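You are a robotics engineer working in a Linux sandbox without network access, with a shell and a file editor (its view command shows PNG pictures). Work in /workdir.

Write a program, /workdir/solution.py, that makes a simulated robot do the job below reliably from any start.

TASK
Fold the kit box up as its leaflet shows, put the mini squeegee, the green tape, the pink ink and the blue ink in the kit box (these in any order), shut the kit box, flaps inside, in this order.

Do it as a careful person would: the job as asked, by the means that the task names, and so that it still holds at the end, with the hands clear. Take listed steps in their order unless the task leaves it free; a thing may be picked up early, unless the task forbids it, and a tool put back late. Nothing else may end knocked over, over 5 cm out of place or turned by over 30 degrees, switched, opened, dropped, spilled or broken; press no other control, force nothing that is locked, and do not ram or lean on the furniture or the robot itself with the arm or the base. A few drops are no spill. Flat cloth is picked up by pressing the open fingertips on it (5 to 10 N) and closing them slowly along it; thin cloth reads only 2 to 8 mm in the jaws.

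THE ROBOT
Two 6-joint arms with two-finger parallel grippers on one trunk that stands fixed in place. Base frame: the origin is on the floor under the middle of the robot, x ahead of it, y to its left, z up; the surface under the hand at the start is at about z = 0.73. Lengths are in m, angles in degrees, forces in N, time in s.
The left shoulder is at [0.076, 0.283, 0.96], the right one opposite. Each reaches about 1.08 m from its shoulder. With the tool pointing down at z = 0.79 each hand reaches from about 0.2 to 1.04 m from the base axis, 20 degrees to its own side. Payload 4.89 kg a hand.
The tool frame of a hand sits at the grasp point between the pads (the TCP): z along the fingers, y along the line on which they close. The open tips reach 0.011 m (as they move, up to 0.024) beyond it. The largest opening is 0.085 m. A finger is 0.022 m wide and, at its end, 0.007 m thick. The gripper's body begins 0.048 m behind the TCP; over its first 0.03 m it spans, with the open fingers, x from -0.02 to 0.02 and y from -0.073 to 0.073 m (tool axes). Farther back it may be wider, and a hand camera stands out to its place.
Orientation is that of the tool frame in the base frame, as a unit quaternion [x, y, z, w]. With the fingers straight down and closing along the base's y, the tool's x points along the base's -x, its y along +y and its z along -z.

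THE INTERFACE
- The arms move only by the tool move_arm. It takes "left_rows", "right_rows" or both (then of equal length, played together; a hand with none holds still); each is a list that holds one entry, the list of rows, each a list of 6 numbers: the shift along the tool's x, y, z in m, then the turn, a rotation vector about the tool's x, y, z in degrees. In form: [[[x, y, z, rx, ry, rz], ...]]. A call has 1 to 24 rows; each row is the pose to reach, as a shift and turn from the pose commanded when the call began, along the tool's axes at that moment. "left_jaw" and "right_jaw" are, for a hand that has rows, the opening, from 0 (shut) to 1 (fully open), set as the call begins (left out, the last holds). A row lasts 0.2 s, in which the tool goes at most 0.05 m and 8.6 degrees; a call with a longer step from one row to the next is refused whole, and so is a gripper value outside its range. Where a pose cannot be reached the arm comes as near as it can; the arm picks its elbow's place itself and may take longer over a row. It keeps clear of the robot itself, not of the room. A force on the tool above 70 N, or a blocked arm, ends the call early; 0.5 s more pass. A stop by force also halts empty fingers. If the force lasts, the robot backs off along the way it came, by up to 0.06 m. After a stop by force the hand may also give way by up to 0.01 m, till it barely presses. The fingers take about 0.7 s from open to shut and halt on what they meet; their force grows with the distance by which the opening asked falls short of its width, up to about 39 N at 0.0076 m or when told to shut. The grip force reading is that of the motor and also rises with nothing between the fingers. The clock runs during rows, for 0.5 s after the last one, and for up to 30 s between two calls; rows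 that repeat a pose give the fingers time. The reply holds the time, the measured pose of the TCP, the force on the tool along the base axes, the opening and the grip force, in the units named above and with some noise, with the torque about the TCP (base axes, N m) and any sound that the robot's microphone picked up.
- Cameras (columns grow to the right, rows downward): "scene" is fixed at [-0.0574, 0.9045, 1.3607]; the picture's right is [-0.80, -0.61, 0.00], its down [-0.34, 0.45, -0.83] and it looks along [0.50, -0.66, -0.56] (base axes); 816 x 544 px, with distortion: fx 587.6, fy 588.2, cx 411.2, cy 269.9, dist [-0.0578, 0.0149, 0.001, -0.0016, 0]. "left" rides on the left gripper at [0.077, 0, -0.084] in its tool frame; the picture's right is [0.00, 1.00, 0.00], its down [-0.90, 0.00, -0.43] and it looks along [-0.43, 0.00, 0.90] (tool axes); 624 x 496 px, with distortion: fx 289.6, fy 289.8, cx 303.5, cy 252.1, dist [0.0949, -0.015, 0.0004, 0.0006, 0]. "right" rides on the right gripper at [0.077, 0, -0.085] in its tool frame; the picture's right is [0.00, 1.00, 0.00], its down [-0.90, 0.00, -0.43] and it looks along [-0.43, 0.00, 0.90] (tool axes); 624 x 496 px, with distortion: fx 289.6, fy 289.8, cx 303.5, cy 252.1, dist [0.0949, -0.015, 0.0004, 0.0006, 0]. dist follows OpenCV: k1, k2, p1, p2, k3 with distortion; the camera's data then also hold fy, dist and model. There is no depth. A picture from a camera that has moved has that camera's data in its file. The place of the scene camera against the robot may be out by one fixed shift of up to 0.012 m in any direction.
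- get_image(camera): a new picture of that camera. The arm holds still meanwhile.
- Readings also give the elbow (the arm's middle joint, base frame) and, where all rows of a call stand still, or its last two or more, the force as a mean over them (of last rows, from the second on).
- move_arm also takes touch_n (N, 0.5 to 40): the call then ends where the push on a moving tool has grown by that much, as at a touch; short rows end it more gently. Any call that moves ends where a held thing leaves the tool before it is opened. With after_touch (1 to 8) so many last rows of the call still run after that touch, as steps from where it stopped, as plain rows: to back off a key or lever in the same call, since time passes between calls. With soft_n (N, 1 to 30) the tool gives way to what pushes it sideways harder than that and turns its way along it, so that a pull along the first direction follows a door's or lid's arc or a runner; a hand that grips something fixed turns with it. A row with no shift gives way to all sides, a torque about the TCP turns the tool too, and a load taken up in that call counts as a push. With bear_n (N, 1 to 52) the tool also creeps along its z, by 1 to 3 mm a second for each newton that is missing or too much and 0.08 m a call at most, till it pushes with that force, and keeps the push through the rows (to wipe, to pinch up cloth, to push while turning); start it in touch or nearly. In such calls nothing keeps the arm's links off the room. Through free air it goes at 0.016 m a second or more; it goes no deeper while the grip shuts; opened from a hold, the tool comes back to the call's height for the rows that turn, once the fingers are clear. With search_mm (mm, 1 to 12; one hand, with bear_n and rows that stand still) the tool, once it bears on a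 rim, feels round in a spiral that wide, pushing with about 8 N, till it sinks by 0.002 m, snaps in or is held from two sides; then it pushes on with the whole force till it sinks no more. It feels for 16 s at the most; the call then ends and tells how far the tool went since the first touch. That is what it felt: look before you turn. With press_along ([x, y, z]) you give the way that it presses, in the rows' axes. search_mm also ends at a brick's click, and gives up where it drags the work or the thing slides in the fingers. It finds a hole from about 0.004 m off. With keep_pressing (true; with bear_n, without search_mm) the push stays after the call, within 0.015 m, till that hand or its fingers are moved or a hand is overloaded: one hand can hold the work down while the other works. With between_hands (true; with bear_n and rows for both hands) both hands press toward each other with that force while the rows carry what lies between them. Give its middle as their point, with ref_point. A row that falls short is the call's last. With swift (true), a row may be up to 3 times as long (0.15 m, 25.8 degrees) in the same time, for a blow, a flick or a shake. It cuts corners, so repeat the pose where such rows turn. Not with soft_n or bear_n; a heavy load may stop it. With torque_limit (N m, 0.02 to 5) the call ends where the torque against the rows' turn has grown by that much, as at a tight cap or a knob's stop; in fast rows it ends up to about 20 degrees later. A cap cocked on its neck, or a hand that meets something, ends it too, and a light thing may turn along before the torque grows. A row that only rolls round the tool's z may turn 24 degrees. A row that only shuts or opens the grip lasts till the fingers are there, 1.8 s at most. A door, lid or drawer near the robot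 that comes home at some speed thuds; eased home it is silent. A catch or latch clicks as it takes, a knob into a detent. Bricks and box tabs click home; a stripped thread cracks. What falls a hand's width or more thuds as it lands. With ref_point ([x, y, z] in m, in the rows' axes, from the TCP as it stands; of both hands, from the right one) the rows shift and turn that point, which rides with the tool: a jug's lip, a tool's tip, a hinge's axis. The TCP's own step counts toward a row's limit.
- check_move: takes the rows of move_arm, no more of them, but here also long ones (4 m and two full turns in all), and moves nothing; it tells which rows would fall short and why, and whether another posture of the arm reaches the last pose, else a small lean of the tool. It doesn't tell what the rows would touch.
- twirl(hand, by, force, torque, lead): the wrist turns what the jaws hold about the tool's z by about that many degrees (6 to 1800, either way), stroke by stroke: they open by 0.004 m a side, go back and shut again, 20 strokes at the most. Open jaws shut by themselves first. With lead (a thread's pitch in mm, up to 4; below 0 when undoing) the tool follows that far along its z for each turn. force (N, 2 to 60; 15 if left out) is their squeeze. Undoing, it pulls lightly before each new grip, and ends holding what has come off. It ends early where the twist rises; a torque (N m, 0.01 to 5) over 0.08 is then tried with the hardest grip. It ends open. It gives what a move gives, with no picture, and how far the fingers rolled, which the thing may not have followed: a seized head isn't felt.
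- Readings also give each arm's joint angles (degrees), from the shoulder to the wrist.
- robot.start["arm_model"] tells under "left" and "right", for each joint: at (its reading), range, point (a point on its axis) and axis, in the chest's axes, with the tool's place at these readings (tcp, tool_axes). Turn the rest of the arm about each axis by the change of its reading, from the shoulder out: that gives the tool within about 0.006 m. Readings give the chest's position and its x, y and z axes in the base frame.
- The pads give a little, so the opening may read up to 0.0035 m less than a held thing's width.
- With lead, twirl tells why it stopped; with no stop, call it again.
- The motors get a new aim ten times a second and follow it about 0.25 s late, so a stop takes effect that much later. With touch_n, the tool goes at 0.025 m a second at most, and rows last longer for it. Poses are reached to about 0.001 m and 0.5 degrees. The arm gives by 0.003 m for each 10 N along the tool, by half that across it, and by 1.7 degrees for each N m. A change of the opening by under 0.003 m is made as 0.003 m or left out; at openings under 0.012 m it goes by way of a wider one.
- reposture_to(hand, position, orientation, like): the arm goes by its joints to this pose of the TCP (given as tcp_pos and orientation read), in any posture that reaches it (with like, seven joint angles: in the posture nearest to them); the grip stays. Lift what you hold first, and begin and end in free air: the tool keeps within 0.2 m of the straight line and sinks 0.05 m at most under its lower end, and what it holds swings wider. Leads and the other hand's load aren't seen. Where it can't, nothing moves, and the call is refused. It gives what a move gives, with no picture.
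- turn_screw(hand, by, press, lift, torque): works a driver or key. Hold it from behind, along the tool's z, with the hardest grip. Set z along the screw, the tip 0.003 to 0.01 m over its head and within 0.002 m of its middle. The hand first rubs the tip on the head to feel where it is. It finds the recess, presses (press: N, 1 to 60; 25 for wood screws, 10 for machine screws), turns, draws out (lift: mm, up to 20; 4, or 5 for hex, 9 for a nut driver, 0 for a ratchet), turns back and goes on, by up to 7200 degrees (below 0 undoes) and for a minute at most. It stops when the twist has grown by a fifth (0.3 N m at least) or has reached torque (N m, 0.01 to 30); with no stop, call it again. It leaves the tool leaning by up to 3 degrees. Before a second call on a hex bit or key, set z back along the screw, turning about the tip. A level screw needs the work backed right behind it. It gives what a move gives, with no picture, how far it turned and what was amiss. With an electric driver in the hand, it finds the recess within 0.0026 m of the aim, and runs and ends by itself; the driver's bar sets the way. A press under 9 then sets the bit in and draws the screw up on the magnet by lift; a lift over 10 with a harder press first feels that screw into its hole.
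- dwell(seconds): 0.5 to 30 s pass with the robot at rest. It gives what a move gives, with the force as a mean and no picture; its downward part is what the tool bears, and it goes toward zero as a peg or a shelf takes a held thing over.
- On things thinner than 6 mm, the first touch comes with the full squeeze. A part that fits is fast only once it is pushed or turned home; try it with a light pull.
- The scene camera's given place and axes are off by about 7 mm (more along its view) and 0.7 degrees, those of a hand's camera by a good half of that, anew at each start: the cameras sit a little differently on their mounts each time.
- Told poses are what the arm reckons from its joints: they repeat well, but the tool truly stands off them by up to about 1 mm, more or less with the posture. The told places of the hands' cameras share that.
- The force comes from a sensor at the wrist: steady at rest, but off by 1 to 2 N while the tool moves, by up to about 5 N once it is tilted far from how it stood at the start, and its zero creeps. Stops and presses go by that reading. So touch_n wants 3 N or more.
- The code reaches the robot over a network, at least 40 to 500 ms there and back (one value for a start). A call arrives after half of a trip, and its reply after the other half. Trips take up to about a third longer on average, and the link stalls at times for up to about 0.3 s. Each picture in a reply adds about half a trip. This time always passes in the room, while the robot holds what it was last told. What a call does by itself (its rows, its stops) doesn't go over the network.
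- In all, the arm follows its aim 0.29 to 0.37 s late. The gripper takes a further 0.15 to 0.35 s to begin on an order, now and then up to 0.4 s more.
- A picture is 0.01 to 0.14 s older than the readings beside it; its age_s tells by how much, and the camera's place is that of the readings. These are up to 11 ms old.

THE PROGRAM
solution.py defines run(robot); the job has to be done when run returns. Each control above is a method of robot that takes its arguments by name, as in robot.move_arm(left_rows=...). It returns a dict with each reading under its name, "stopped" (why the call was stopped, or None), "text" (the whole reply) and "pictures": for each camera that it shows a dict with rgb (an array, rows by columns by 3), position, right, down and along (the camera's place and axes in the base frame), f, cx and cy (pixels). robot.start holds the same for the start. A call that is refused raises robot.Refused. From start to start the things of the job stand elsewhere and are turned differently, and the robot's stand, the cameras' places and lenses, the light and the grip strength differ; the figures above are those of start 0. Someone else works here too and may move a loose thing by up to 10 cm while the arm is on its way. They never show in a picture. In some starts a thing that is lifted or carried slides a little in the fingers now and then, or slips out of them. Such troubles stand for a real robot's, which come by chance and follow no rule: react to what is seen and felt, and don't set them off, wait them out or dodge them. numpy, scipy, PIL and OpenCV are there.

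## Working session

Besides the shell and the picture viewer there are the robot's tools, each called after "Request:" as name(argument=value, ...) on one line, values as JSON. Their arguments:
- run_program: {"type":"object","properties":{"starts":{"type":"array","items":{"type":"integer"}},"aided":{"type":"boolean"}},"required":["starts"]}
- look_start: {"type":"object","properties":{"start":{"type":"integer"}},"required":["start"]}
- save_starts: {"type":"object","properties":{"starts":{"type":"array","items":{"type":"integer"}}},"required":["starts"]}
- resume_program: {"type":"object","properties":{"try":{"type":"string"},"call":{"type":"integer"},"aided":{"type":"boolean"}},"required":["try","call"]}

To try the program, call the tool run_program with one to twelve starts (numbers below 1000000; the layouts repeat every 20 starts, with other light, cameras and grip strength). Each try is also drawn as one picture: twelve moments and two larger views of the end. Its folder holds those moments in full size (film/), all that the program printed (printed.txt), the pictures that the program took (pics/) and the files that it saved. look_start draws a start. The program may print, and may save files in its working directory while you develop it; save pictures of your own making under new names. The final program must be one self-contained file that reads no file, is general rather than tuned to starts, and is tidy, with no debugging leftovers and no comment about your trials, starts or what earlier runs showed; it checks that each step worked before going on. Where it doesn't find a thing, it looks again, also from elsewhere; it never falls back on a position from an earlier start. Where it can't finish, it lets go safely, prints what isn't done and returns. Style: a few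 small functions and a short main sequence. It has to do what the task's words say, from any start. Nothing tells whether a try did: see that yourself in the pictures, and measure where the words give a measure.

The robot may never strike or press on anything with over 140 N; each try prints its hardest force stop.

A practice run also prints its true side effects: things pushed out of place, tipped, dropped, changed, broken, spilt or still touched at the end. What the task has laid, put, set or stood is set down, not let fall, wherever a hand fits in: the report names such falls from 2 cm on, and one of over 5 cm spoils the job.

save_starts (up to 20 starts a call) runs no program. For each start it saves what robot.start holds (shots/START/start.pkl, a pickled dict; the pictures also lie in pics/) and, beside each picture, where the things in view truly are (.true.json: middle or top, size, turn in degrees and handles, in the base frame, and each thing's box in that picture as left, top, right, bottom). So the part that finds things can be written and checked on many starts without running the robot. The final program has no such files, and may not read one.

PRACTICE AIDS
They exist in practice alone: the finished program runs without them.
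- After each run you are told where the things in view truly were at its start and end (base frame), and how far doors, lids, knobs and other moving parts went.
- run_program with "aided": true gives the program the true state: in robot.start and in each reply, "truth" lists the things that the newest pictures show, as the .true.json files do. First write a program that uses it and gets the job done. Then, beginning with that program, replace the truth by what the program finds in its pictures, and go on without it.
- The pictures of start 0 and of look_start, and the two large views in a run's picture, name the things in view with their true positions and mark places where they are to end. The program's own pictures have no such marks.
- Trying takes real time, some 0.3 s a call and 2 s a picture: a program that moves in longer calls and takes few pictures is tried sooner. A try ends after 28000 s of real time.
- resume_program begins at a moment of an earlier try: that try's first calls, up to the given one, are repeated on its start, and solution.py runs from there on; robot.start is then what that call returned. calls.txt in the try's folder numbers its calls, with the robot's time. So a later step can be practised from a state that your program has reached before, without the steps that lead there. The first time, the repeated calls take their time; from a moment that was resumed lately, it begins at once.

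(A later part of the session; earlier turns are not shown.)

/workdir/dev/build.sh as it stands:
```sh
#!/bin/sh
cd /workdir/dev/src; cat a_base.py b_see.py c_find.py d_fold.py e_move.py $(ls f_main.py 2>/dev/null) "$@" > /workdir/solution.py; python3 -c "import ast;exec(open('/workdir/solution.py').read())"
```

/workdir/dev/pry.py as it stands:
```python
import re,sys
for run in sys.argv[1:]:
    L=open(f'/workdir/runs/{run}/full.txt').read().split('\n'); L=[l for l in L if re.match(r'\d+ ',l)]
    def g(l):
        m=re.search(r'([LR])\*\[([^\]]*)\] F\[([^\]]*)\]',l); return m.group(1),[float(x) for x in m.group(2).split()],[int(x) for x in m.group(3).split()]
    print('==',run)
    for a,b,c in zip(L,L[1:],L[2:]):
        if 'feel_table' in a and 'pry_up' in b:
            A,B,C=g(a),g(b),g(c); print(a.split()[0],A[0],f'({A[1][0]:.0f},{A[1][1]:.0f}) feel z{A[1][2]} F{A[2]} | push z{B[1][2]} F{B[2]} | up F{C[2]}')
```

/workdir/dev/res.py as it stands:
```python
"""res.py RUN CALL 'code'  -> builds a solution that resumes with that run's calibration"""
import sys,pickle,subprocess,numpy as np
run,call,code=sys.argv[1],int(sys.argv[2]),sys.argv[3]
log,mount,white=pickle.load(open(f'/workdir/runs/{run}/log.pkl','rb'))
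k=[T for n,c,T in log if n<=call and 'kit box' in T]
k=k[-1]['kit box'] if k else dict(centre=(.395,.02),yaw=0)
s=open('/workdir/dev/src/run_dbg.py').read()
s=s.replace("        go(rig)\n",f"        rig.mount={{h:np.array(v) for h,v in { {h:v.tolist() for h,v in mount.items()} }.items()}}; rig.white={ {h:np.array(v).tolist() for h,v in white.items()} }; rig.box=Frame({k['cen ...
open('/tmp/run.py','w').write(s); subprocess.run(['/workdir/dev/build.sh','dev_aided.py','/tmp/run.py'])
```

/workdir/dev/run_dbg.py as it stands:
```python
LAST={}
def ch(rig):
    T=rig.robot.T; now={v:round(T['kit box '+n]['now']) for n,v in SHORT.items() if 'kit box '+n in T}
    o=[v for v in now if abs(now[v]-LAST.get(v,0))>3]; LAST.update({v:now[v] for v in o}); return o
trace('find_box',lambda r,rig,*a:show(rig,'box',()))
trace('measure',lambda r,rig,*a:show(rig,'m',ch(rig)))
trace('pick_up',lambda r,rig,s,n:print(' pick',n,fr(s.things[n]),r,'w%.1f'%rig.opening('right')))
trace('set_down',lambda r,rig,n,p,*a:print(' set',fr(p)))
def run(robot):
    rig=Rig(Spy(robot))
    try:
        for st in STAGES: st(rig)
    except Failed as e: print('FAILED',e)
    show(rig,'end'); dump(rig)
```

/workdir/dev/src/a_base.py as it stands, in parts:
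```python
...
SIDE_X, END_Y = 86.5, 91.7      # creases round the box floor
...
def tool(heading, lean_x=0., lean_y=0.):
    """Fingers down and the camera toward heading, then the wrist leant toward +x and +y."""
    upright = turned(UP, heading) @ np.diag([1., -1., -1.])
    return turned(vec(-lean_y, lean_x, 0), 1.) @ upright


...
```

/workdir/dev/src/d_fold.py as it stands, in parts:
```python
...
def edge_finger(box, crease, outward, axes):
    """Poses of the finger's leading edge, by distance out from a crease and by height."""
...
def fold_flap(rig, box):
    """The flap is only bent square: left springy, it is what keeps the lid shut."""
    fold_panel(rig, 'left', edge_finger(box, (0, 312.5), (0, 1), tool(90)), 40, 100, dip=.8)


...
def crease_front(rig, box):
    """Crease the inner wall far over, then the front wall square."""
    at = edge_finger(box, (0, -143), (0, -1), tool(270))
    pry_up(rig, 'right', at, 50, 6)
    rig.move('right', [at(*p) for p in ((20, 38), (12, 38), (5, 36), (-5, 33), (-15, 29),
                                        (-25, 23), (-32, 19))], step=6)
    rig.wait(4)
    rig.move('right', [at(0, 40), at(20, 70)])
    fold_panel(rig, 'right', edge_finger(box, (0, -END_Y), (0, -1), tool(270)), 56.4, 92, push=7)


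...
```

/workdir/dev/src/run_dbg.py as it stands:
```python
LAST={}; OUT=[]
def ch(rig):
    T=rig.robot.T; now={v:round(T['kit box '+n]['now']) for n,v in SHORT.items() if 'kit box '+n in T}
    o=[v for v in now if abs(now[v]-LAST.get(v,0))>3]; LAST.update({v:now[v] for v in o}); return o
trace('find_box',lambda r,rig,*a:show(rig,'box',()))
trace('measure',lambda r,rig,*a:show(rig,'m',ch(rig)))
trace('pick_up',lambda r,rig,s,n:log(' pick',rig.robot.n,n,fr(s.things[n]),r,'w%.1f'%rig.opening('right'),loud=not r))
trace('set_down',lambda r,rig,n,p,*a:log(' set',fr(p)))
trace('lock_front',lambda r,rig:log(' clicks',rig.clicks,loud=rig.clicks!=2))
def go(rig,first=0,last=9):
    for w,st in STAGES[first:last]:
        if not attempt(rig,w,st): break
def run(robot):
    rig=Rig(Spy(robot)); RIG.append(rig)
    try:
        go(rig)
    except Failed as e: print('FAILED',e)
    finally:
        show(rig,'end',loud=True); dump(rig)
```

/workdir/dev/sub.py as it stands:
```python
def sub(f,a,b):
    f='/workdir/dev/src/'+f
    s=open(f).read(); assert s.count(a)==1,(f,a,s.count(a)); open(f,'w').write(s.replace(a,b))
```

```bash
cd /workdir; python3 dev/pry.py 072_start44 072_start46 072_start51 | cut -c1-120; grep -l "limit at 70" runs/0[5-7]*/printed.txt; for f in runs/0[5-7]*/full.txt; do grep -H "STOP" $f | grep -v "touch\|left the tool\|push on" | cut -c1-200; done | head -30
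```

```text
== 072_start44
110 R (151,-5) feel z1.3 F[-2, -2, 8] | push z2.7 F[20, 1, 0] | up F[14, 0, 8]
124 R (-151,-5) feel z1.3 F[0, -1, 8] | push z1.8 F[-17, -2, 3] | up F[-15, -1, 8]
149 R (-0,-209) feel z-0.1 F[-1, -1, 8] | push z0.2 F[-1, -12, 1] | up F[-2, -15, 10]
157 R (0,-165) feel z-0.2 F[-3, -3, 8] | push z0.6 F[-1, -15, 3] | up F[-1, -11, 6]
249 R (138,215) feel z1.4 F[2, -2, 6] | push z4.8 F[20, 4, 1] | up F[13, 0, 7]
263 R (-138,214) feel z1.5 F[-2, -2, 7] | push z1.9 F[-18, -1, 3] | up F[0, 0, 0]
288 L (0,369) feel z0.5 F[-1, 0, 8] | push z1.5 F[0, 28, 0] | up F[-1, 17, 14]
== 072_start46
78 R (152,-6) feel z1.5 F[-2, 0, 7] | push z3.6 F[17, 1, 2] | up F[12, 1, 8]
92 R (-150,-6) feel z1.5 F[-1, 0, 9] | push z2.3 F[-21, -1, 6] | up F[-17, -1, 10]
117 R (1,-209) feel z0.3 F[-2, 0, 8] | push z0.9 F[2, -14, 2] | up F[-3, -16, 11]
125 R (-0,-164) feel z0.5 F[-4, -2, 8] | push z0.9 F[0, -19, 3] | up F[-2, -15, 11]
221 R (138,216) feel z2.1 F[0, 0, 6] | push z4.9 F[19, 1, 1] | up F[0, 0, 2]
235 R (-138,215) feel z1.9 F[0, -1, 8] | push z2.2 F[-20, -1, 7] | up F[-18, -4, 11]
260 L (-0,369) feel z0.1 F[-1, 0, 10] | push z1.0 F[0, 24, 1] | up F[-2, 18, 13]
== 072_start51
78 R (151,-5) feel z1.3 F[-1, -1, 6] | push z4.1 F[18, 1, 0] | up F[-1, 0, 0]
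92 R (-151,-5) feel z-1.2 F[-1, -1, 0] | push z0.3 F[-20, -1, 1] | up F[-17, -4, 7]
117 R (0,-209) feel z-0.2 F[-2, -1, 8] | push z0.1 F[-2, -16, 5] | up F[-4, -16, 11]
125 R (0,-164) feel z0.0 F[-3, -1, 5] | push z0.6 F[0, -17, 3] | up F[-3, -13, 10]
217 R (138,215) feel z1.5 F[-3, -3, 5] | push z4.2 F[17, 2, 0] | up F[-2, -1, -1]
231 R (138,215) feel z1.4 F[-1, -2, 2] | push z4.2 F[20, 0, 0] | up F[10, 0, 6]
245 R (-138,216) feel z-0.8 F[-2, -1, 0] | push z1.1 F[-20, -1, 2] | up F[-18, -3, 8]
270 L (-0,368) feel z0.3 F[1, -3, 8] | push z1.2 F[0, 28, 0] | up F[-1, 16, 13]
runs/050_start21/printed.txt
runs/052_start21/printed.txt
runs/052_start24/printed.txt
runs/053_start21/printed.txt
runs/054_start21/printed.txt
runs/055_start21/printed.txt
runs/063_start31/printed.txt
runs/069_start34/printed.txt
runs/069_start38/printed.txt
runs/069_start39/printed.txt
runs/075_start101/printed.txt
runs/068_start22/full.txt:45 slide2 L*[97.5 341.8 -2.4] F[0 0 0] w50 R*[-96.3 -159.4 -3.2] F[-1 -1 0] w0 STOP row 5 (right hand): the force on the tool changed
runs/068_start22/full.txt:120 slide2 L*[55.9 351.9 -2.6] F[0 0 0] w50 R*[-94.8 -160.2 -3.1] F[-1 -2 3] w0 STOP row 2 (right hand): the force on the tool changed
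runs/068_start22/full.txt:214 slide2 L*[62.3 295.9 -5.7] F[-1 -3 6] w52 R*[-56.7 -224.1 -2.3] F[0 0 1] w0 STOP row 9 (left hand): the force on the tool changed 
runs/069_start34/full.txt:29 set_down R*[266.4 -188.4 1.8] F[1 0 0] w50 STOP row 6 (right hand): the force on the tool changed
runs/069_start34/full.txt:45 set_down R*[ 98.9 -372. 13. ] F[0 0 0] w50 STOP row 6 (right hand): the force on the tool changed
runs/069_start34/full.txt:74 set_down R*[ 19.2 -384.4 13.2] F[0 0 1] w50 STOP row 6 (right hand): the force on the tool changed
runs/069_start34/full.txt:90 set_down R*[204. -374.7 1.5] F[0 0 1] w50 STOP row 6 (right hand): the force on the tool changed
runs/069_start34/full.txt:329 feel_table L*[ 1. 368.9 1.4] F[0 -1 1] w10 R[ 1.4 180. 7.2] F[-1 1 5] w41 STOP row 4 (left hand): the force on the tool passed i
runs/069_start34/full.txt:401 set_down R*[-23.7 47.8 4.8] F[0 0 2] w50 STOP row 8 (right hand): the force on the tool changed
runs/069_start34/full.txt:416 set_down R*[39.7 48. 15.4] F[0 0 1] w50 STOP row 8 (right hand): the force on the tool changed
runs/069_start34/full.txt:445 set_down R*[23.9 -23.7 3.8] F[1 0 1] w50 STOP row 8 (right hand): the force on the tool changed
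runs/069_start34/full.txt:460 set_down R*[-40.6 -24.9 15.8] F[1 0 2] w50 STOP row 8 (right hand): the force on the tool changed
runs/069_start35/full.txt:307 set_down R*[-24.2 48.5 4.7] F[0 0 2] w52 STOP row 8 (right hand): the force on the tool changed
runs/069_start35/full.txt:322 set_down R*[40.9 47.5 15.6] F[0 -1 2] w50 STOP row 8 (right hand): the force on the tool changed
runs/069_start35/full.txt:337 set_down R*[24.4 -24. 4.1] F[1 0 2] w50 STOP row 8 (right hand): the force on the tool changed
runs/069_start35/full.txt:352 set_down R*[-40.6 -23.8 16. ] F[0 0 1] w50 STOP row 8 (right hand): the force on the tool changed
runs/069_start36/full.txt:29 set_down R*[-21.7 -253.2 1.1] F[0 0 2] w50 STOP row 6 (right hand): the force on the tool changed
runs/069_start36/full.txt:295 set_down R*[-25. 47.2 4.5] F[0 1 1] w51 STOP row 8 (right hand): the force on the tool changed
runs/069_start36/full.txt:310 set_down R*[38.1 46.6 16.4] F[1 1 0] w50 STOP row 8 (right hand): the force on the tool changed
runs/069_start36/full.txt:325 set_down R*[24.9 -23.2 3.8] F[0 0 1] w50 STOP row 8 (right hand): the force on the tool changed
runs/069_start36/full.txt:340 set_down R*[-41.1 -24.2 15.7] F[1 0 1] w50 STOP row 8 (right hand): the force on the tool changed
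runs/069_start37/full.txt:45 set_down R*[ 62.4 -396.  1.4] F[1 0 1] w50 STOP row 6 (right hand): the force on the tool changed
runs/069_start37/full.txt:311 set_down R*[-22.8 48.2 4.7] F[0 1 0] w51 STOP row 8 (right hand): the force on the tool changed
runs/069_start37/full.txt:326 set_down R*[39.9 48.5 15.8] F[1 1 0] w50 STOP row 8 (right hand): the force on the tool changed
runs/069_start37/full.txt:341 set_down R*[23.8 -24.2 4.2] F[1 1 0] w50 STOP row 8 (right hand): the force on the tool changed
runs/069_start37/full.txt:356 set_down R*[-40.1 -25.4 16.6] F[0 2 0] w50 STOP row 8 (right hand): the force on the tool changed
runs/069_start38/full.txt:29 set_down R*[225.5 -440.2 2. ] F[0 0 1] w51 STOP row 6 (right hand): the force on the tool changed
runs/069_start38/full.txt:45 set_down R*[ 8.6 -480.1 12.8] F[0 0 1] w49 STOP row 6 (right hand): the force on the tool changed
runs/069_start38/full.txt:61 set_down R*[ 87.1 -464.6 12.8] F[0 0 1] w50 STOP row 6 (right hand): the force on the tool changed
runs/069_start38/full.txt:77 set_down R*[337.3 -356.9 1.2] F[0 0 1] w50 STOP row 6 (right hand): the force on the tool changed
```

```bash
cd /workdir; grep -H "STOP.*passed" runs/*/full.txt | cut -c1-170; for r in 050_start21 052_start21 052_start24 063_start31 069_start38 069_start39; do echo $r; grep "70" runs/$r/printed.txt | cut -c1-200 | head -3; done
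```

```text
runs/069_start34/full.txt:329 feel_table L*[ 1. 368.9 1.4] F[0 -1 1] w10 R[ 1.4 180. 7.2] F[-1 1 5] w41 STOP row 4 (left hand): the force on the tool passed i
runs/069_start38/full.txt:287 feel_table L*[ 0. 369. 0.2] F[0 -1 1] w0 R[ 1.1 180.8 7.2] F[0 0 5] w42 STOP row 4 (left hand): the force on the tool passed i
runs/069_start38/full.txt:305 feel_table L*[ 0.9 369.1 0. ] F[1 0 1] w0 R[ 1.9 180.5 7.4] F[-2 -2 8] w42 STOP row 4 (left hand): the force on the tool passed i
runs/069_start39/full.txt:343 feel_table L*[-0. 369.3 0.5] F[-1 0 4] w10 R[ 0.8 179.6 7.3] F[-2 -2 6] w41 STOP row 4 (left hand): the force on the tool passed i
runs/069_start39/full.txt:362 feel_table L*[ 0.8 368.7 -0.1] F[-1 0 2] w0 R[ 1.1 180.4 7.3] F[-1 -2 5] w41 STOP row 4 (left hand): the force on the tool passed i
runs/069_start39/full.txt:380 feel_table L*[ 0.9 368.6 0.1] F[2 1 2] w0 R[ 1.7 182.6 7.2] F[-1 -3 6] w41 STOP row 4 (left hand): the force on the tool passed i
runs/070_start39/full.txt:353 tr L*[-0.3 368.7 0.3] F[0 0 2] w0 R[ 1.8 178.8 7.1] F[0 -1 5] w41 STOP row 4 (left hand): the force on the tool passed i
050_start21
   ! 39 ['stopped in row 4 (right hand): the force on the tool passed its limit at 70 N (the readings are from after the stop); the commande']
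Could not fold the front: a hand was stopped: stopped in row 4 (right hand): the force on the tool passed its limit at 70 N (the readings are from after the stop); the commanded pose is now the measur
   ! 54 ['stopped in row 3 (right hand): the force on the tool passed its limit at 70 N (the readings are from after the stop); the commande']
052_start21
   ! 41 ['stopped in row 3 (left hand): the force on the tool passed its limit at 70 N (the readings are from after the stop); the commanded']
Could not fold the front: a hand was stopped: stopped in row 3 (left hand): the force on the tool passed its limit at 70 N (the readings are from after the stop); the commanded pose is now the measure
   ! 57 ['stopped in row 6 (right hand): the force on the tool passed its limit at 70 N (the readings are from after the stop); the commande']
052_start24
   ! 301 ['stopped in row 7 (right hand): the force on the tool passed its limit at 70 N (the readings are from after the stop); the commande']
Could not raise the lid: a hand was stopped: stopped in row 7 (right hand): the force on the tool passed its limit at 70 N (the readings are from after the stop); the commanded pose is now the measure
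063_start31
   ! 141 ['stopped in row 3 (right hand): 70 N ']
Could not fold the front: a hand was stopped: stopped in row 3 (right hand): the force on the tool passed its limit at 70 N (the readings are from after the stop); the commanded pose is now the measur
069_start38
   ! 287 ['stopped in row 4 (left hand): 70 N ']
Could not raise the lid: a hand was stopped: stopped in row 4 (left hand): the force on the tool passed its limit at 70 N (the readings are from after the stop); the commanded pose is now the measured
   ! 305 ['stopped in row 4 (left hand): 70 N ']
069_start39
   ! 343 ['stopped in row 4 (left hand): 70 N ']
Could not raise the lid: a hand was stopped: stopped in row 4 (left hand): the force on the tool passed its limit at 70 N (the readings are from after the stop); the commanded pose is now the measured
   ! 362 ['stopped in row 4 (left hand): 70 N ']
```

```bash
cd /workdir/dev; cp -r src src_bak2; python3 - <<'E'
from sub import sub
sub('d_fold.py',"edge_finger(box, (0, 312.5), (0, 1), tool(90)), 40, 100, dip=.8)","edge_finger(box, (0, 312.5), (0, 1), tool(90, -10)), 40, 100, dip=.8)")
sub('d_fold.py',"at = edge_finger(box, (0, -143), (0, -1), tool(270))","axes = tool(270, -10)\n    at = edge_finger(box, (0, -143), (0, -1), axes)")
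sub('d_fold.py',"edge_finger(box, (0, -END_Y), (0, -1), tool(270)), 56.4","edge_finger(box, (0, -END_Y), (0, -1), axes), 56.4")
E
./build.sh dev_aided.py run_dbg.py
```

```text
(no output)
```

Request:
run_program(starts=[101,39,38,31], aided=true)

```text
start 101: the program ran to its end; ended at 725 s after 370 calls; force stops 0; side effects: none; picture: runs/076_start101/film.png
truly, at the start (base frame, m): kit box middle [0.319, 0.099, 0.731], turned -1.0 degrees; mini squeegee middle [0.568, -0.101, 0.739], turned 3.0 degrees; kit box inside top [0.319, 0.101, 0.733], turned -1.0 degrees; green tape middle [0.467, -0.246, 0.739], turned -12.0 degrees; pink ink middle [0.384, -0.263, 0.744], turned -50.0 degrees; blue ink middle [0.348, -0.146, 0.744], turned -158.0 degrees; box leaflet middle [0.683, 0.251, 0.863], turned -87.0 degrees; letter i block middle [0.505, -0.35, 0.742], turned -110.0 degrees; letter p block middle [0.395, -0.355, 0.742], turned -78.0 degrees; kit box right back ear middle [0.431, 0.213, 0.731], turned to 0.0 degrees (shut 90.0, open 0.0); kit box right side middle [0.43, 0.097, 0.731], turned to 0.0 degrees (shut 90.0, open 0.0); kit box right lid wing middle [0.423, 0.327, 0.731], turned to 0.0 degrees (shut 90.0, open 0.0); kit box right front ear middle [0.428, -0.02, 0.731], turned to -0.0 degrees (shut 90.0, open 0.0); leaf block middle [0.295, -0.46, 0.742], turned -10.0 degrees; kit box inner wall middle [0.317, -0.071, 0.731], turned to 0.0 degrees (shut 90.0, open 0.0); kit box back wall middle [0.321, 0.215, 0.731], turned to -0.0 degrees (shut 90.0, open 0.0)
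truly, at the end (base frame, m): kit box middle [0.399, 0.027, 0.731], turned 0.0 degrees; mini squeegee middle [0.422, 0.003, 0.742], turned 90.0 degrees; kit box inside top [0.399, 0.029, 0.733], turned 0.0 degrees; green tape middle [0.375, 0.074, 0.742], turned 16.0 degrees; pink ink middle [0.437, 0.074, 0.747], turned -21.0 degrees; blue ink middle [0.357, 0.001, 0.747], turned -129.0 degrees; kit box lid middle [0.399, 0.034, 0.776], turned to 94.5 degrees (shut 90.0, open 0.0); kit box wall top middle [0.398, -0.062, 0.78], turned to 84.5 degrees (shut 90.0, open 0.0); kit box left lid wing middle [0.317, 0.032, 0.757], turned to 92.8 degrees (shut 90.0, open 0.0); kit box back wall middle [0.399, 0.12, 0.756], turned to 87.6 degrees (shut 90.0, open 0.0); kit box left side middle [0.313, 0.027, 0.756], turned to 91.2 degrees (shut 90.0, open 0.0); kit box left back ear middle [0.34, 0.115, 0.755], turned to 90.7 degrees (shut 90.0, open 0.0); kit box right lid wing middle [0.48, 0.031, 0.757], turned to 90.5 degrees (shut 90.0, open 0.0); kit box right side middle [0.484, 0.027, 0.756], turned to 91.3 degrees (shut 90.0, open 0.0); kit box right back ear middle [0.458, 0.115, 0.755], turned to 90.6 degrees (shut 90.0, open 0.0); kit box inner wall middle [0.398, -0.058, 0.757], turned to 95.4 degrees (shut 90.0, open 0.0)
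truly, parts that move: kit box right back ear turns from 90 (shut) to 0 (open) degrees: 0 at the start, -14.9 to 162.7 on the way, 90.6 at the end; kit box right side turns from 90 (shut) to 0 (open) degrees: 0 at the start, 0 to 141.7 on the way, 91.3 at the end; kit box right lid wing turns from 90 (shut) to 0 (open) degrees: 0 at the start, 0 to 161.1 on the way, 90.5 at the end; kit box right front ear turns from 90 (shut) to 0 (open) degrees: -0 at the start, -14.9 to 156.6 on the way, 89.6 at the end; kit box inner wall turns from 90 (shut) to 0 (open) degrees: 0 at the start, 0 to 148.8 on the way, 95.4 at the end; kit box back wall turns from 90 (shut) to 0 (open) degrees: -0 at the start, -1.8 to 87.6 on the way, 87.6 at the end; kit box lid flap turns from 90 (shut) to 0 (open) degrees: 0 at the start, 0 to 109.6 on the way, 84.3 at the end; kit box lid turns from 90 (shut) to 0 (open) degrees: 0 at the start, -1.4 to 94.6 on the way, 94.5 at the end
#370 end F1 [398,27,-0.3] err(-0.9,-0.1) LS91 RS91 LFE90 RFE90 LBE91 RBE91 FW90 WT84 IW95 BW88 LID94 LW93 RW90 FL84

start 39: the program ran to its end; ended at 765 s after 387 calls; force stops 0; side effects: none; picture: runs/076_start39/film.png
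truly, at the start (base frame, m): kit box middle [0.475, 0.211, 0.731], turned 13.0 degrees; mini squeegee middle [0.707, -0.094, 0.739], turned 98.0 degrees; kit box inside top [0.474, 0.212, 0.733], turned 13.0 degrees; green tape middle [0.616, -0.021, 0.739], turned -35.0 degrees; pink ink middle [0.531, -0.034, 0.744], turned -153.0 degrees; blue ink middle [0.423, -0.24, 0.744], turned -170.0 degrees; kit box right back ear middle [0.557, 0.348, 0.731], turned to 0.0 degrees (shut 90.0, open 0.0); kit box back wall middle [0.449, 0.324, 0.731], turned to -0.0 degrees (shut 90.0, open 0.0); box leaflet middle [0.759, 0.294, 0.863], turned -86.0 degrees; kit box right side middle [0.583, 0.236, 0.731], turned to 0.0 degrees (shut 90.0, open 0.0); letter i block middle [0.605, -0.35, 0.742], turned -110.0 degrees; letter p block middle [0.495, -0.355, 0.742], turned -78.0 degrees; kit box right lid wing middle [0.522, 0.457, 0.731], turned to 0.0 degrees (shut 90.0, open 0.0); kit box lid middle [0.424, 0.431, 0.731], turned to 0.0 degrees (shut 90.0, open 0.0); kit box left back ear middle [0.341, 0.298, 0.731], turned to 0.0 degrees (shut 90.0, open 0.0); kit box left side middle [0.367, 0.186, 0.731], turned to 0.0 degrees (shut 90.0, open 0.0)
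truly, at the end (base frame, m): kit box middle [0.398, 0.029, 0.731], turned -1.0 degrees; kit box inside top [0.398, 0.031, 0.733], turned -1.0 degrees; green tape middle [0.374, 0.077, 0.742], turned -6.0 degrees; pink ink middle [0.438, 0.076, 0.747], turned -109.0 degrees; kit box lid middle [0.398, 0.036, 0.777], turned to 94.1 degrees (shut 90.0, open 0.0); kit box wall top middle [0.397, -0.059, 0.78], turned to 84.5 degrees (shut 90.0, open 0.0); kit box left lid wing middle [0.317, 0.034, 0.758], turned to 93.2 degrees (shut 90.0, open 0.0); kit box back wall middle [0.398, 0.122, 0.756], turned to 87.5 degrees (shut 90.0, open 0.0); kit box left side middle [0.312, 0.03, 0.756], turned to 91.2 degrees (shut 90.0, open 0.0); kit box right lid wing middle [0.479, 0.033, 0.758], turned to 90.6 degrees (shut 90.0, open 0.0); kit box left back ear middle [0.339, 0.118, 0.755], turned to 89.5 degrees (shut 90.0, open 0.0); kit box right side middle [0.484, 0.029, 0.756], turned to 90.3 degrees (shut 90.0, open 0.0); kit box right back ear middle [0.458, 0.117, 0.755], turned to 89.4 degrees (shut 90.0, open 0.0); kit box lid flap middle [0.397, -0.051, 0.755], turned to 84.9 degrees (shut 90.0, open 0.0); kit box inner wall middle [0.397, -0.056, 0.757], turned to 95.2 degrees (shut 90.0, open 0.0); kit box front wall middle [0.397, -0.063, 0.756], turned to 89.5 degrees (shut 90.0, open 0.0)
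truly, parts that move: kit box right back ear turns from 90 (shut) to 0 (open) degrees: 0 at the start, -15.9 to 162.8 on the way, 89.4 at the end; kit box back wall turns from 90 (shut) to 0 (open) degrees: -0 at the start, -2.2 to 87.5 on the way, 87.5 at the end; kit box right side turns from 90 (shut) to 0 (open) degrees: 0 at the start, 0 to 141.9 on the way, 90.3 at the end; kit box right lid wing turns from 90 (shut) to 0 (open) degrees: 0 at the start, 0 to 159.4 on the way, 90.6 at the end; kit box lid turns from 90 (shut) to 0 (open) degrees: 0 at the start, -1.3 to 94.1 on the way, 94.1 at the end; kit box left back ear turns from 90 (shut) to 0 (open) degrees: 0 at the start, -14.1 to 164 on the way, 89.5 at the end; kit box left side turns from 90 (shut) to 0 (open) degrees: 0 at the start, -1.1 to 141.3 on the way, 91.2 at the end; kit box lid flap turns from 90 (shut) to 0 (open) degrees: 0 at the start, 0 to 100.5 on the way, 84.9 at the end
#387 end F2 [398,28,-0.6] err(0.0,-0.6) LS91 RS90 LFE90 RFE90 LBE90 RBE89 FW90 WT84 IW95 BW88 LID94 LW93 RW91 FL85

start 38: the program ran to its end; ended at 777 s after 436 calls; force stops 0; side effects: none; picture: runs/076_start38/film.png
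truly, at the start (base frame, m): kit box middle [0.354, 0.333, 0.731], turned -10.0 degrees; mini squeegee middle [0.413, 0.036, 0.739], turned -99.0 degrees; kit box inside top [0.354, 0.335, 0.733], turned -10.0 degrees; green tape middle [0.497, -0.111, 0.739], turned 51.0 degrees; kit box right lid wing middle [0.494, 0.541, 0.731], turned to 0.0 degrees (shut 90.0, open 0.0); kit box right back ear middle [0.483, 0.427, 0.731], turned to 0.0 degrees (shut 90.0, open 0.0); kit box lid middle [0.394, 0.556, 0.731], turned to 0.0 degrees (shut 90.0, open 0.0); kit box back wall middle [0.374, 0.447, 0.731], turned to -0.0 degrees (shut 90.0, open 0.0); kit box lid flap middle [0.413, 0.66, 0.731], turned to 0.0 degrees (shut 90.0, open 0.0); letter i block middle [0.505, -0.25, 0.742], turned -110.0 degrees; kit box right side middle [0.463, 0.313, 0.731], turned to 0.0 degrees (shut 90.0, open 0.0); kit box left lid wing middle [0.295, 0.577, 0.731], turned to 0.0 degrees (shut 90.0, open 0.0); kit box left back ear middle [0.266, 0.466, 0.731], turned to 0.0 degrees (shut 90.0, open 0.0); box leaflet middle [0.741, 0.21, 0.863], turned -86.0 degrees; kit box left side middle [0.245, 0.353, 0.731], turned to 0.0 degrees (shut 90.0, open 0.0); kit box right front ear middle [0.441, 0.198, 0.731], turned to -0.0 degrees (shut 90.0, open 0.0)
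truly, at the end (base frame, m): kit box middle [0.398, 0.026, 0.731], turned 0.0 degrees; mini squeegee middle [0.621, -0.08, 0.739], turned -90.0 degrees; kit box inside top [0.398, 0.028, 0.733], turned 0.0 degrees; green tape middle [0.373, 0.074, 0.742], turned 79.0 degrees; pink ink middle [0.25, -0.237, 0.744], turned 103.0 degrees; blue ink middle [0.356, -0.14, 0.744], turned -121.0 degrees; kit box lid flap middle [0.399, 0.293, 0.884], turned to 55.0 degrees (shut 90.0, open 0.0); kit box lid middle [0.399, 0.225, 0.813], turned to -0.3 degrees (shut 90.0, open 0.0); kit box left lid wing middle [0.318, 0.217, 0.83], turned to 93.8 degrees (shut 90.0, open 0.0); kit box right lid wing middle [0.481, 0.216, 0.83], turned to 90.4 degrees (shut 90.0, open 0.0); kit box back wall middle [0.399, 0.137, 0.746], turned to 37.3 degrees (shut 90.0, open 0.0); kit box right back ear middle [0.457, 0.112, 0.755], turned to 94.4 degrees (shut 90.0, open 0.0); kit box left back ear middle [0.339, 0.112, 0.755], turned to 95.2 degrees (shut 90.0, open 0.0); box leaflet middle [0.741, 0.21, 0.863], turned -86.0 degrees; kit box left side middle [0.312, 0.027, 0.756], turned to 91.3 degrees (shut 90.0, open 0.0); kit box right side middle [0.484, 0.025, 0.756], turned to 91.3 degrees (shut 90.0, open 0.0)
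truly, parts that move: kit box right lid wing turns from 90 (shut) to 0 (open) degrees: 0 at the start, 0 to 162 on the way, 90.4 at the end; kit box right back ear turns from 90 (shut) to 0 (open) degrees: 0 at the start, -16.5 to 162.7 on the way, 94.4 at the end; kit box lid turns from 90 (shut) to 0 (open) degrees: 0 at the start, -1.3 to 10.5 on the way, -0.3 at the end; kit box back wall turns from 90 (shut) to 0 (open) degrees: -0 at the start, -1.8 to 37.4 on the way, 37.3 at the end; kit box lid flap turns from 90 (shut) to 0 (open) degrees: 0 at the start, -0.1 to 97 on the way, 55 at the end; kit box right side turns from 90 (shut) to 0 (open) degrees: 0 at the start, 0 to 142.1 on the way, 91.3 at the end; kit box left lid wing turns from 90 (shut) to 0 (open) degrees: 0 at the start, 0 to 160.3 on the way, 93.8 at the end; kit box left back ear turns from 90 (shut) to 0 (open) degrees: 0 at the start, -13.7 to 164.3 on the way, 95.2 at the end
 pick 373 pink ink (274,-140,0) False w65.9
Could not put the things in: the pink ink is out of reach
Could not put the things in: the pink ink is out of reach
Could not put the things in: the pink ink is out of reach
#436 end F1 [396,26,-0.4] err(-1.6,-0.4) LS91 RS91 LFE90 RFE90 LBE95 RBE94 FW89 WT85 IW94 BW37 LW94 RW90 FL55

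start 31: the program ran to its end; ended at 949 s after 429 calls; force stops 0; side effects: none; picture: runs/076_start31/film.png
truly, at the start (base frame, m): kit box middle [0.406, 0.263, 0.731], turned 4.0 degrees; mini squeegee middle [0.719, -0.035, 0.739], turned 51.0 degrees; kit box inside top [0.406, 0.264, 0.733], turned 4.0 degrees; green tape middle [0.631, -0.198, 0.739], turned -104.0 degrees; pink ink middle [0.58, 0.028, 0.744], turned 151.0 degrees; blue ink middle [0.483, -0.091, 0.744], turned 44.0 degrees; kit box right side middle [0.516, 0.27, 0.731], turned to 0.0 degrees (shut 90.0, open 0.0); letter i block middle [0.605, -0.3, 0.742], turned -110.0 degrees; kit box right back ear middle [0.509, 0.385, 0.731], turned to 0.0 degrees (shut 90.0, open 0.0); kit box right front ear middle [0.524, 0.153, 0.731], turned to -0.0 degrees (shut 90.0, open 0.0); box leaflet middle [0.764, 0.336, 0.863], turned -93.0 degrees; kit box back wall middle [0.399, 0.378, 0.731], turned to -0.0 degrees (shut 90.0, open 0.0); letter p block middle [0.495, -0.305, 0.742], turned -78.0 degrees; kit box front wall middle [0.413, 0.147, 0.731], turned to -0.0 degrees (shut 90.0, open 0.0); kit box wall top middle [0.415, 0.12, 0.731], turned to -0.0 degrees (shut 90.0, open 0.0); kit box right lid wing middle [0.492, 0.498, 0.731], turned to 0.0 degrees (shut 90.0, open 0.0)
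truly, at the end (base frame, m): kit box middle [0.398, 0.027, 0.731], turned -1.0 degrees; mini squeegee middle [0.423, 0.002, 0.742], turned 89.0 degrees; kit box inside top [0.398, 0.028, 0.733], turned -1.0 degrees; green tape middle [0.376, 0.074, 0.742], turned -54.0 degrees; pink ink middle [0.44, 0.073, 0.747], turned -173.0 degrees; blue ink middle [0.358, 0.001, 0.747], turned 58.0 degrees; kit box lid middle [0.398, 0.034, 0.777], turned to 94.3 degrees (shut 90.0, open 0.0); kit box wall top middle [0.397, -0.062, 0.78], turned to 84.8 degrees (shut 90.0, open 0.0); kit box left lid wing middle [0.317, 0.033, 0.758], turned to 93.7 degrees (shut 90.0, open 0.0); kit box back wall middle [0.399, 0.119, 0.756], turned to 87.5 degrees (shut 90.0, open 0.0); kit box left side middle [0.312, 0.028, 0.756], turned to 91.2 degrees (shut 90.0, open 0.0); kit box right lid wing middle [0.48, 0.03, 0.758], turned to 89.8 degrees (shut 90.0, open 0.0); kit box left back ear middle [0.34, 0.116, 0.755], turned to 89.5 degrees (shut 90.0, open 0.0); kit box right side middle [0.484, 0.025, 0.756], turned to 90.1 degrees (shut 90.0, open 0.0); kit box right back ear middle [0.459, 0.114, 0.755], turned to 89.5 degrees (shut 90.0, open 0.0); kit box inner wall middle [0.397, -0.058, 0.756], turned to 94.5 degrees (shut 90.0, open 0.0)
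truly, parts that move: kit box right side turns from 90 (shut) to 0 (open) degrees: 0 at the start, 0 to 140.1 on the way, 90.1 at the end; kit box right back ear turns from 90 (shut) to 0 (open) degrees: 0 at the start, -11.6 to 164.4 on the way, 89.5 at the end; kit box right front ear turns from 90 (shut) to 0 (open) degrees: -0 at the start, -11.7 to 157.6 on the way, 89.6 at the end; kit box back wall turns from 90 (shut) to 0 (open) degrees: -0 at the start, -1.9 to 87.5 on the way, 87.5 at the end; kit box front wall turns from 90 (shut) to 0 (open) degrees: -0 at the start, -0.1 to 90.9 on the way, 89.4 at the end; kit box wall top turns from 90 (shut) to 0 (open) degrees: -0 at the start, -0.2 to 90.9 on the way, 84.8 at the end; kit box right lid wing turns from 90 (shut) to 0 (open) degrees: 0 at the start, 0 to 159.2 on the way, 89.8 at the end; kit box lid turns from 90 (shut) to 0 (open) degrees: 0 at the start, -1.3 to 94.3 on the way, 94.3 at the end
#429 end F3 [399,25,-1.1] err(1.0,-2.1) LS91 RS90 LFE90 RFE90 LBE90 RBE90 FW89 WT85 IW94 BW88 LID94 LW94 RW90 FL85
```

```bash
cd /workdir; cat runs/076_start38/log.txt | cut -c1-200; grep -n "" runs/076_start38/calls.txt | sed -n '355,440p' | awk '{printf "%s ", $1" "$4} END{print ""}'; sed -n '/^35[5-9] /,$p' runs/076_start38/full.txt | head -40 | cut -c1-160
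```

```text
#13 box F1 [352,334,-10.3] err(-1.7,1.0) 
#20 box F1 [352,334,-10.3] err(-1.9,1.2) 
 pick 27 green tape (496,-109,0) True w51.3
 set (496,-140,240)
#36 box F1 [352,334,-10.3] err(-1.8,1.2) 
 pick 43 pink ink (274,-33,45) True w49.7
 set (274,-140,240)
#52 box F1 [352,334,-10.3] err(-1.8,1.2) 
 pick 59 blue ink (315,66,90) True w50.0
 set (354,-140,240)
#68 box F1 [352,334,-10.3] err(-1.6,1.0) 
 pick 75 mini squeegee (412,37,81) True w50.0
 set (620,-80,270)
#84 box F1 [352,334,-10.3] err(-2.0,1.3) 
#100 box F11 [384,198,0.0] err(-0.8,1.1) 
#116 box F9 [385,171,-0.4] err(-2.0,0.8) 
#122 m F2 [385,171,-0.4] err(-1.9,0.9) 
#136 m F22 [385,170,-0.5] err(-1.5,0.4) RS82 RFE-4 RBE-4
#150 m F18 [387,170,-0.3] err(-1.2,0.3) LS82
#156 m F1 [387,171,-0.3] err(-1.4,0.5) LS77 LFE92
#162 m F2 [387,170,-0.4] err(-1.1,0.5) RS77 RFE90
#182 m F22 [387,172,-0.5] err(-2.3,0.6) FW51 IW83
   ! 198 ['stopped in row 2 (right hand): the held thing left the tool; the commanded pose is now the measured one']
   ! 203 ['stopped in row 3 (left hand): the held thing left the tool; the commanded pose is now the measured one']
   ! 213 ['heard: click, click']
 clicks 2
#223 m F56 [389,173,-0.7] err(-2.1,0.9) LS89 RS89 FW89 WT89 IW90
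   ! 224 ['stopped in row 3 (left hand): the held thing left the tool; the commanded pose is now the measured one']
#231 box F2 [390,171,-0.6] err(-1.4,-0.6) 
#243 box F1 [395,21,-0.1] err(-1.5,-0.2) 
#249 m F2 [395,21,-0.1] err(-1.2,-0.0) 
#255 m F2 [396,21,-0.0] err(0.1,-0.1) LBE95
#261 m F2 [395,21,-0.1] err(-2.1,0.0) RBE95
#275 m F21 [394,21,-0.1] err(-1.6,0.1) RW95
#289 m F17 [396,22,-0.1] err(-1.6,0.6) LW94
   ! 290 ['stopped in row 3 (left hand): the held thing left the tool; the commanded pose is now the measured one']
#294 m F2 [396,21,-0.0] err(-1.7,0.0) 
   ! 312 ['stopped in row 4 (right hand): the held thing left the tool; the commanded pose is now the measured one']
#316 m F26 [396,20,-0.2] err(-1.8,-0.7) FL55
#332 m F3 [396,23,-0.2] err(-1.7,0.2) IW94 RW90
#344 m F2 [396,26,-0.4] err(-1.7,-0.2) WT85
#348 m F1 [396,26,-0.4] err(-1.6,-0.2) 
 pick 356 green tape (495,-142,0) True w51.3
 set (373,74,270)
#363 m F2 [396,26,-0.4] err(-1.7,0.0) BW37
 pick 373 pink ink (274,-140,0) False w65.9
#375 m F1 [396,26,-0.4] err(-1.6,-0.3) 
#396 m F1 [396,26,-0.4] err(-1.6,-0.1) 
#417 m F1 [396,26,-0.4] err(-1.6,-0.4) 
#436 end F1 [396,26,-0.4] err(-1.6,-0.4) LS91 RS91 LFE90 RFE90 LBE95 RBE94 FW89 WT85 IW94 BW37 LW94 RW90 FL55
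355:355 move_arm 356:356 move_arm 357:357 move_arm 358:358 move_arm 359:359 move_arm 360:360 move_arm 361:361 move_arm 362:362 move_arm 363:363 get_image 364:364 move_arm 365:365 get_image 366:366 check_move 367:367 move_arm 368:368 get_image 369:369 move_arm 370:370 move_arm 371:371 move_arm 372:372 move_arm 373:373 move_arm 374:374 move_arm 375:375 get_image 376:376 move_arm 377:377 get_image 378:378 check_move 379:379 check_move 380:380 check_move 381:381 check_move 382:382 check_move 383:383 check_move 384:384 check_move 385:385 check_move 386:386 check_move 387:387 check_move 388:388 check_move 389:389 check_move 390:390 check_move 391:391 move_arm 392:392 move_arm 393:393 move_arm 394:394 move_arm 395:395 move_arm 396:396 get_image 397:397 move_arm 398:398 get_image 399:399 check_move 400:400 check_move 401:401 check_move 402:402 check_move 403:403 check_move 404:404 check_move 405:405 check_move 406:406 check_move 407:407 check_move 408:408 check_move 409:409 check_move 410:410 check_move 411:411 check_move 412:412 move_arm 413:413 move_arm 414:414 move_arm 415:415 move_arm 416:416 move_arm 417:417 get_image 418:418 move_arm 419:419 get_image 420:420 check_move 421:421 check_move 422:422 check_move 423:423 check_move 424:424 check_move 425:425 check_move 426:426 check_move 427:427 check_move 428:428 check_move 429:429 check_move 430:430 check_move 431:431 check_move 432:432 check_move 433:433 move_arm 434:434 move_arm 435:435 move_arm 436:436 move_arm 
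355 pick_up R*[ 99.1 -165.9 2.1] F[0 0 1] w68
356 grip R*[ 99.1 -165.9 2.1] F[0 0 1] w51
 pick 356 green tape (495,-142,0) True w51.3
357 set_down R*[-24.4 48.2 65.8] F[0 0 0] w51
358 set_down R*[-23.8 48.4 4.9] F[0 0 2] w51 STOP row 8 (right hand): the force on the tool changed
359 grip R*[-23.7 48.3 4.9] F[0 0 1] w59
360 rise R*[-24.3 48.1 129.7] F[0 0 0] w59
361 set_down R*[-24.2 48.1 129.6] F[0 0 0] w59
 set (373,74,270)
362 look R*[ 0.5 -12.7 221.8] F[0 1 0] w85
#363 m F2 [396,26,-0.4] err(-1.7,0.0) BW37
364 look R*[ 1.7 -195.7 436.5] F[0 0 1] w85
367 look R*[-121.3 -165.4 182.7] F[0 0 1] w85
369 pick_up R*[-122.2 -167.8 33.2] F[1 0 1] w66
370 pick_up R*[-121.6 -167.3 13.1] F[0 1 1] w66
371 grip R*[-121.6 -167.3 13.1] F[0 1 1] w41
372 grip R*[-121.7 -167.3 13.1] F[0 1 1] w66
373 rise R*[-121.9 -167.4 109.7] F[0 0 0] w66
 pick 373 pink ink (274,-140,0) False w65.9
374 look R*[ 0.2 -12.5 220.8] F[0 0 0] w85
#375 m F1 [396,26,-0.4] err(-1.6,-0.3) 
376 look R*[ 2.6 -196.5 435.9] F[0 0 0] w85
391 grip L*[ 1. 323. 231.1] F[0 0 0] w85
392 rise L*[ 1. 323. 231.1] F[0 0 0] w85
393 grip R*[ 2.6 -196.5 435.9] F[0 0 0] w85
394 rise R*[ 2.6 -196.5 435.9] F[0 0 0] w85
395 look R*[ 0.3 -12.9 221.8] F[0 0 1] w85
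#396 m F1 [396,26,-0.4] err(-1.6,-0.1) 
397 look R*[ 3.3 -196.3 436. ] F[0 0 1] w85
412 grip L*[ 1. 322.7 231.1] F[0 0 0] w85
413 rise L*[ 1. 322.7 231.1] F[0 0 0] w85
414 grip R*[ 3.3 -196.2 435.9] F[0 0 1] w85
415 rise R*[ 3.3 -196.2 435.9] F[0 0 1] w85
416 look R*[ 0.3 -13.1 220.6] F[1 0 1] w85
#417 m F1 [396,26,-0.4] err(-1.6,-0.4) 
418 look R*[ 1.2 -195.2 436.3] F[0 0 0] w85
433 grip L*[ 1. 323. 231.1] F[0 0 0] w85
434 rise L*[ 1. 323. 231.1] F[0 0 0] w85
435 grip R*[ 1.2 -195.2 436.3] F[0 0 0] w85
436 rise R*[ 1.2 -195.2 436.3] F[0 0 0] w85
```

View /workdir/runs/076_start38/film.png

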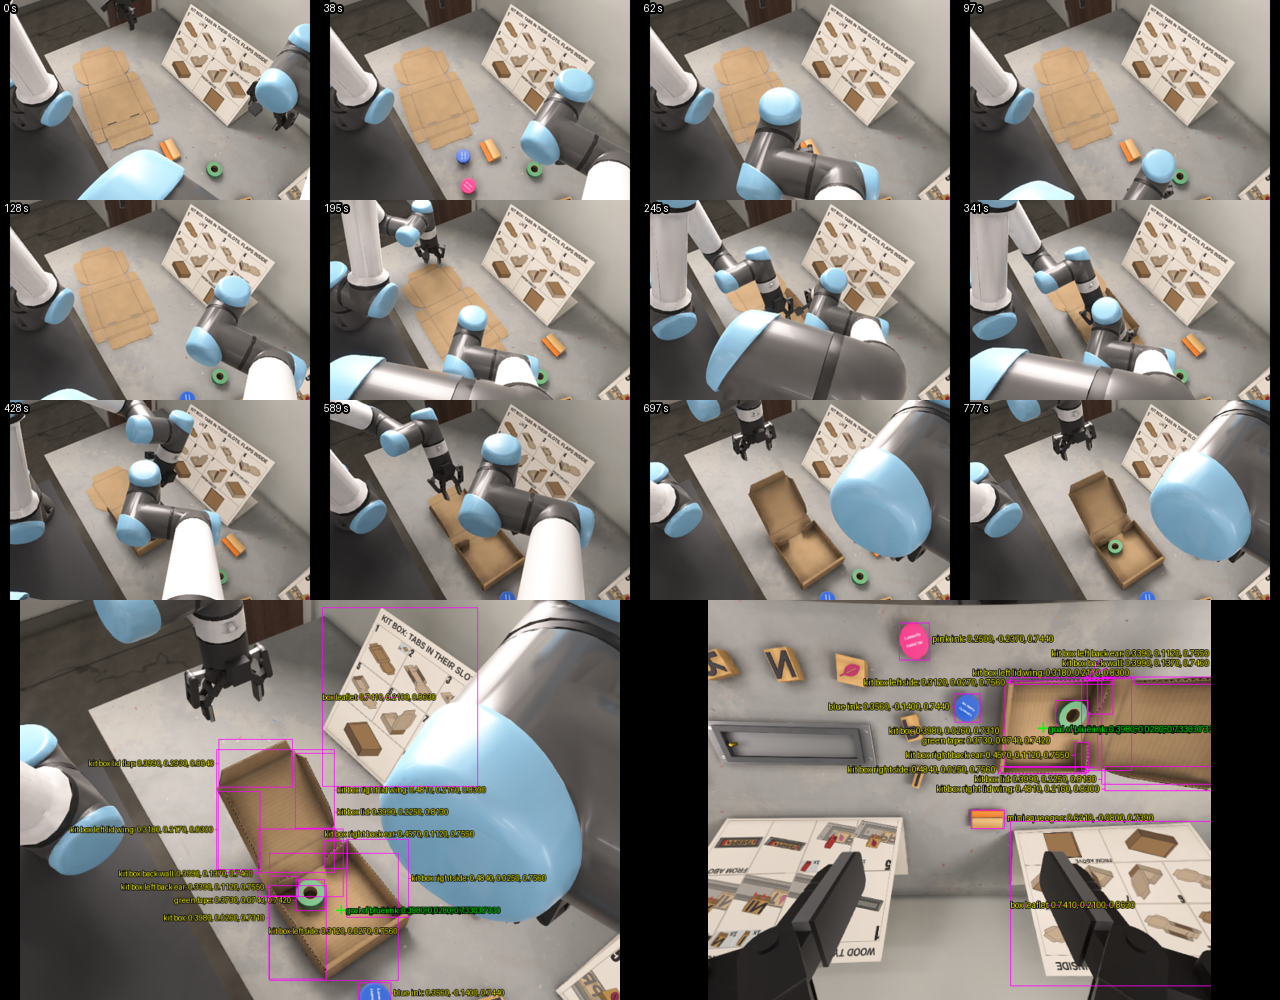

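```bash
cd /workdir/dev; python3 res.py 076_start38 377 '
th=THINGS["pink ink"]
for h in (135,180,240,270,315):
    way=Frame(250,-237,h)
    rows={"right_rows":[[row(rig.aim["right"],grasp(th,way,z)) for z in (170,60,0)]]}
    print(h,rig.robot.check_move(**rows)["text"][:600])
print(rig.reading["right_joint angles"])
print(rig.robot.start.get("arm_model",{}).get("right"))
'
```

```text
(no output)
```

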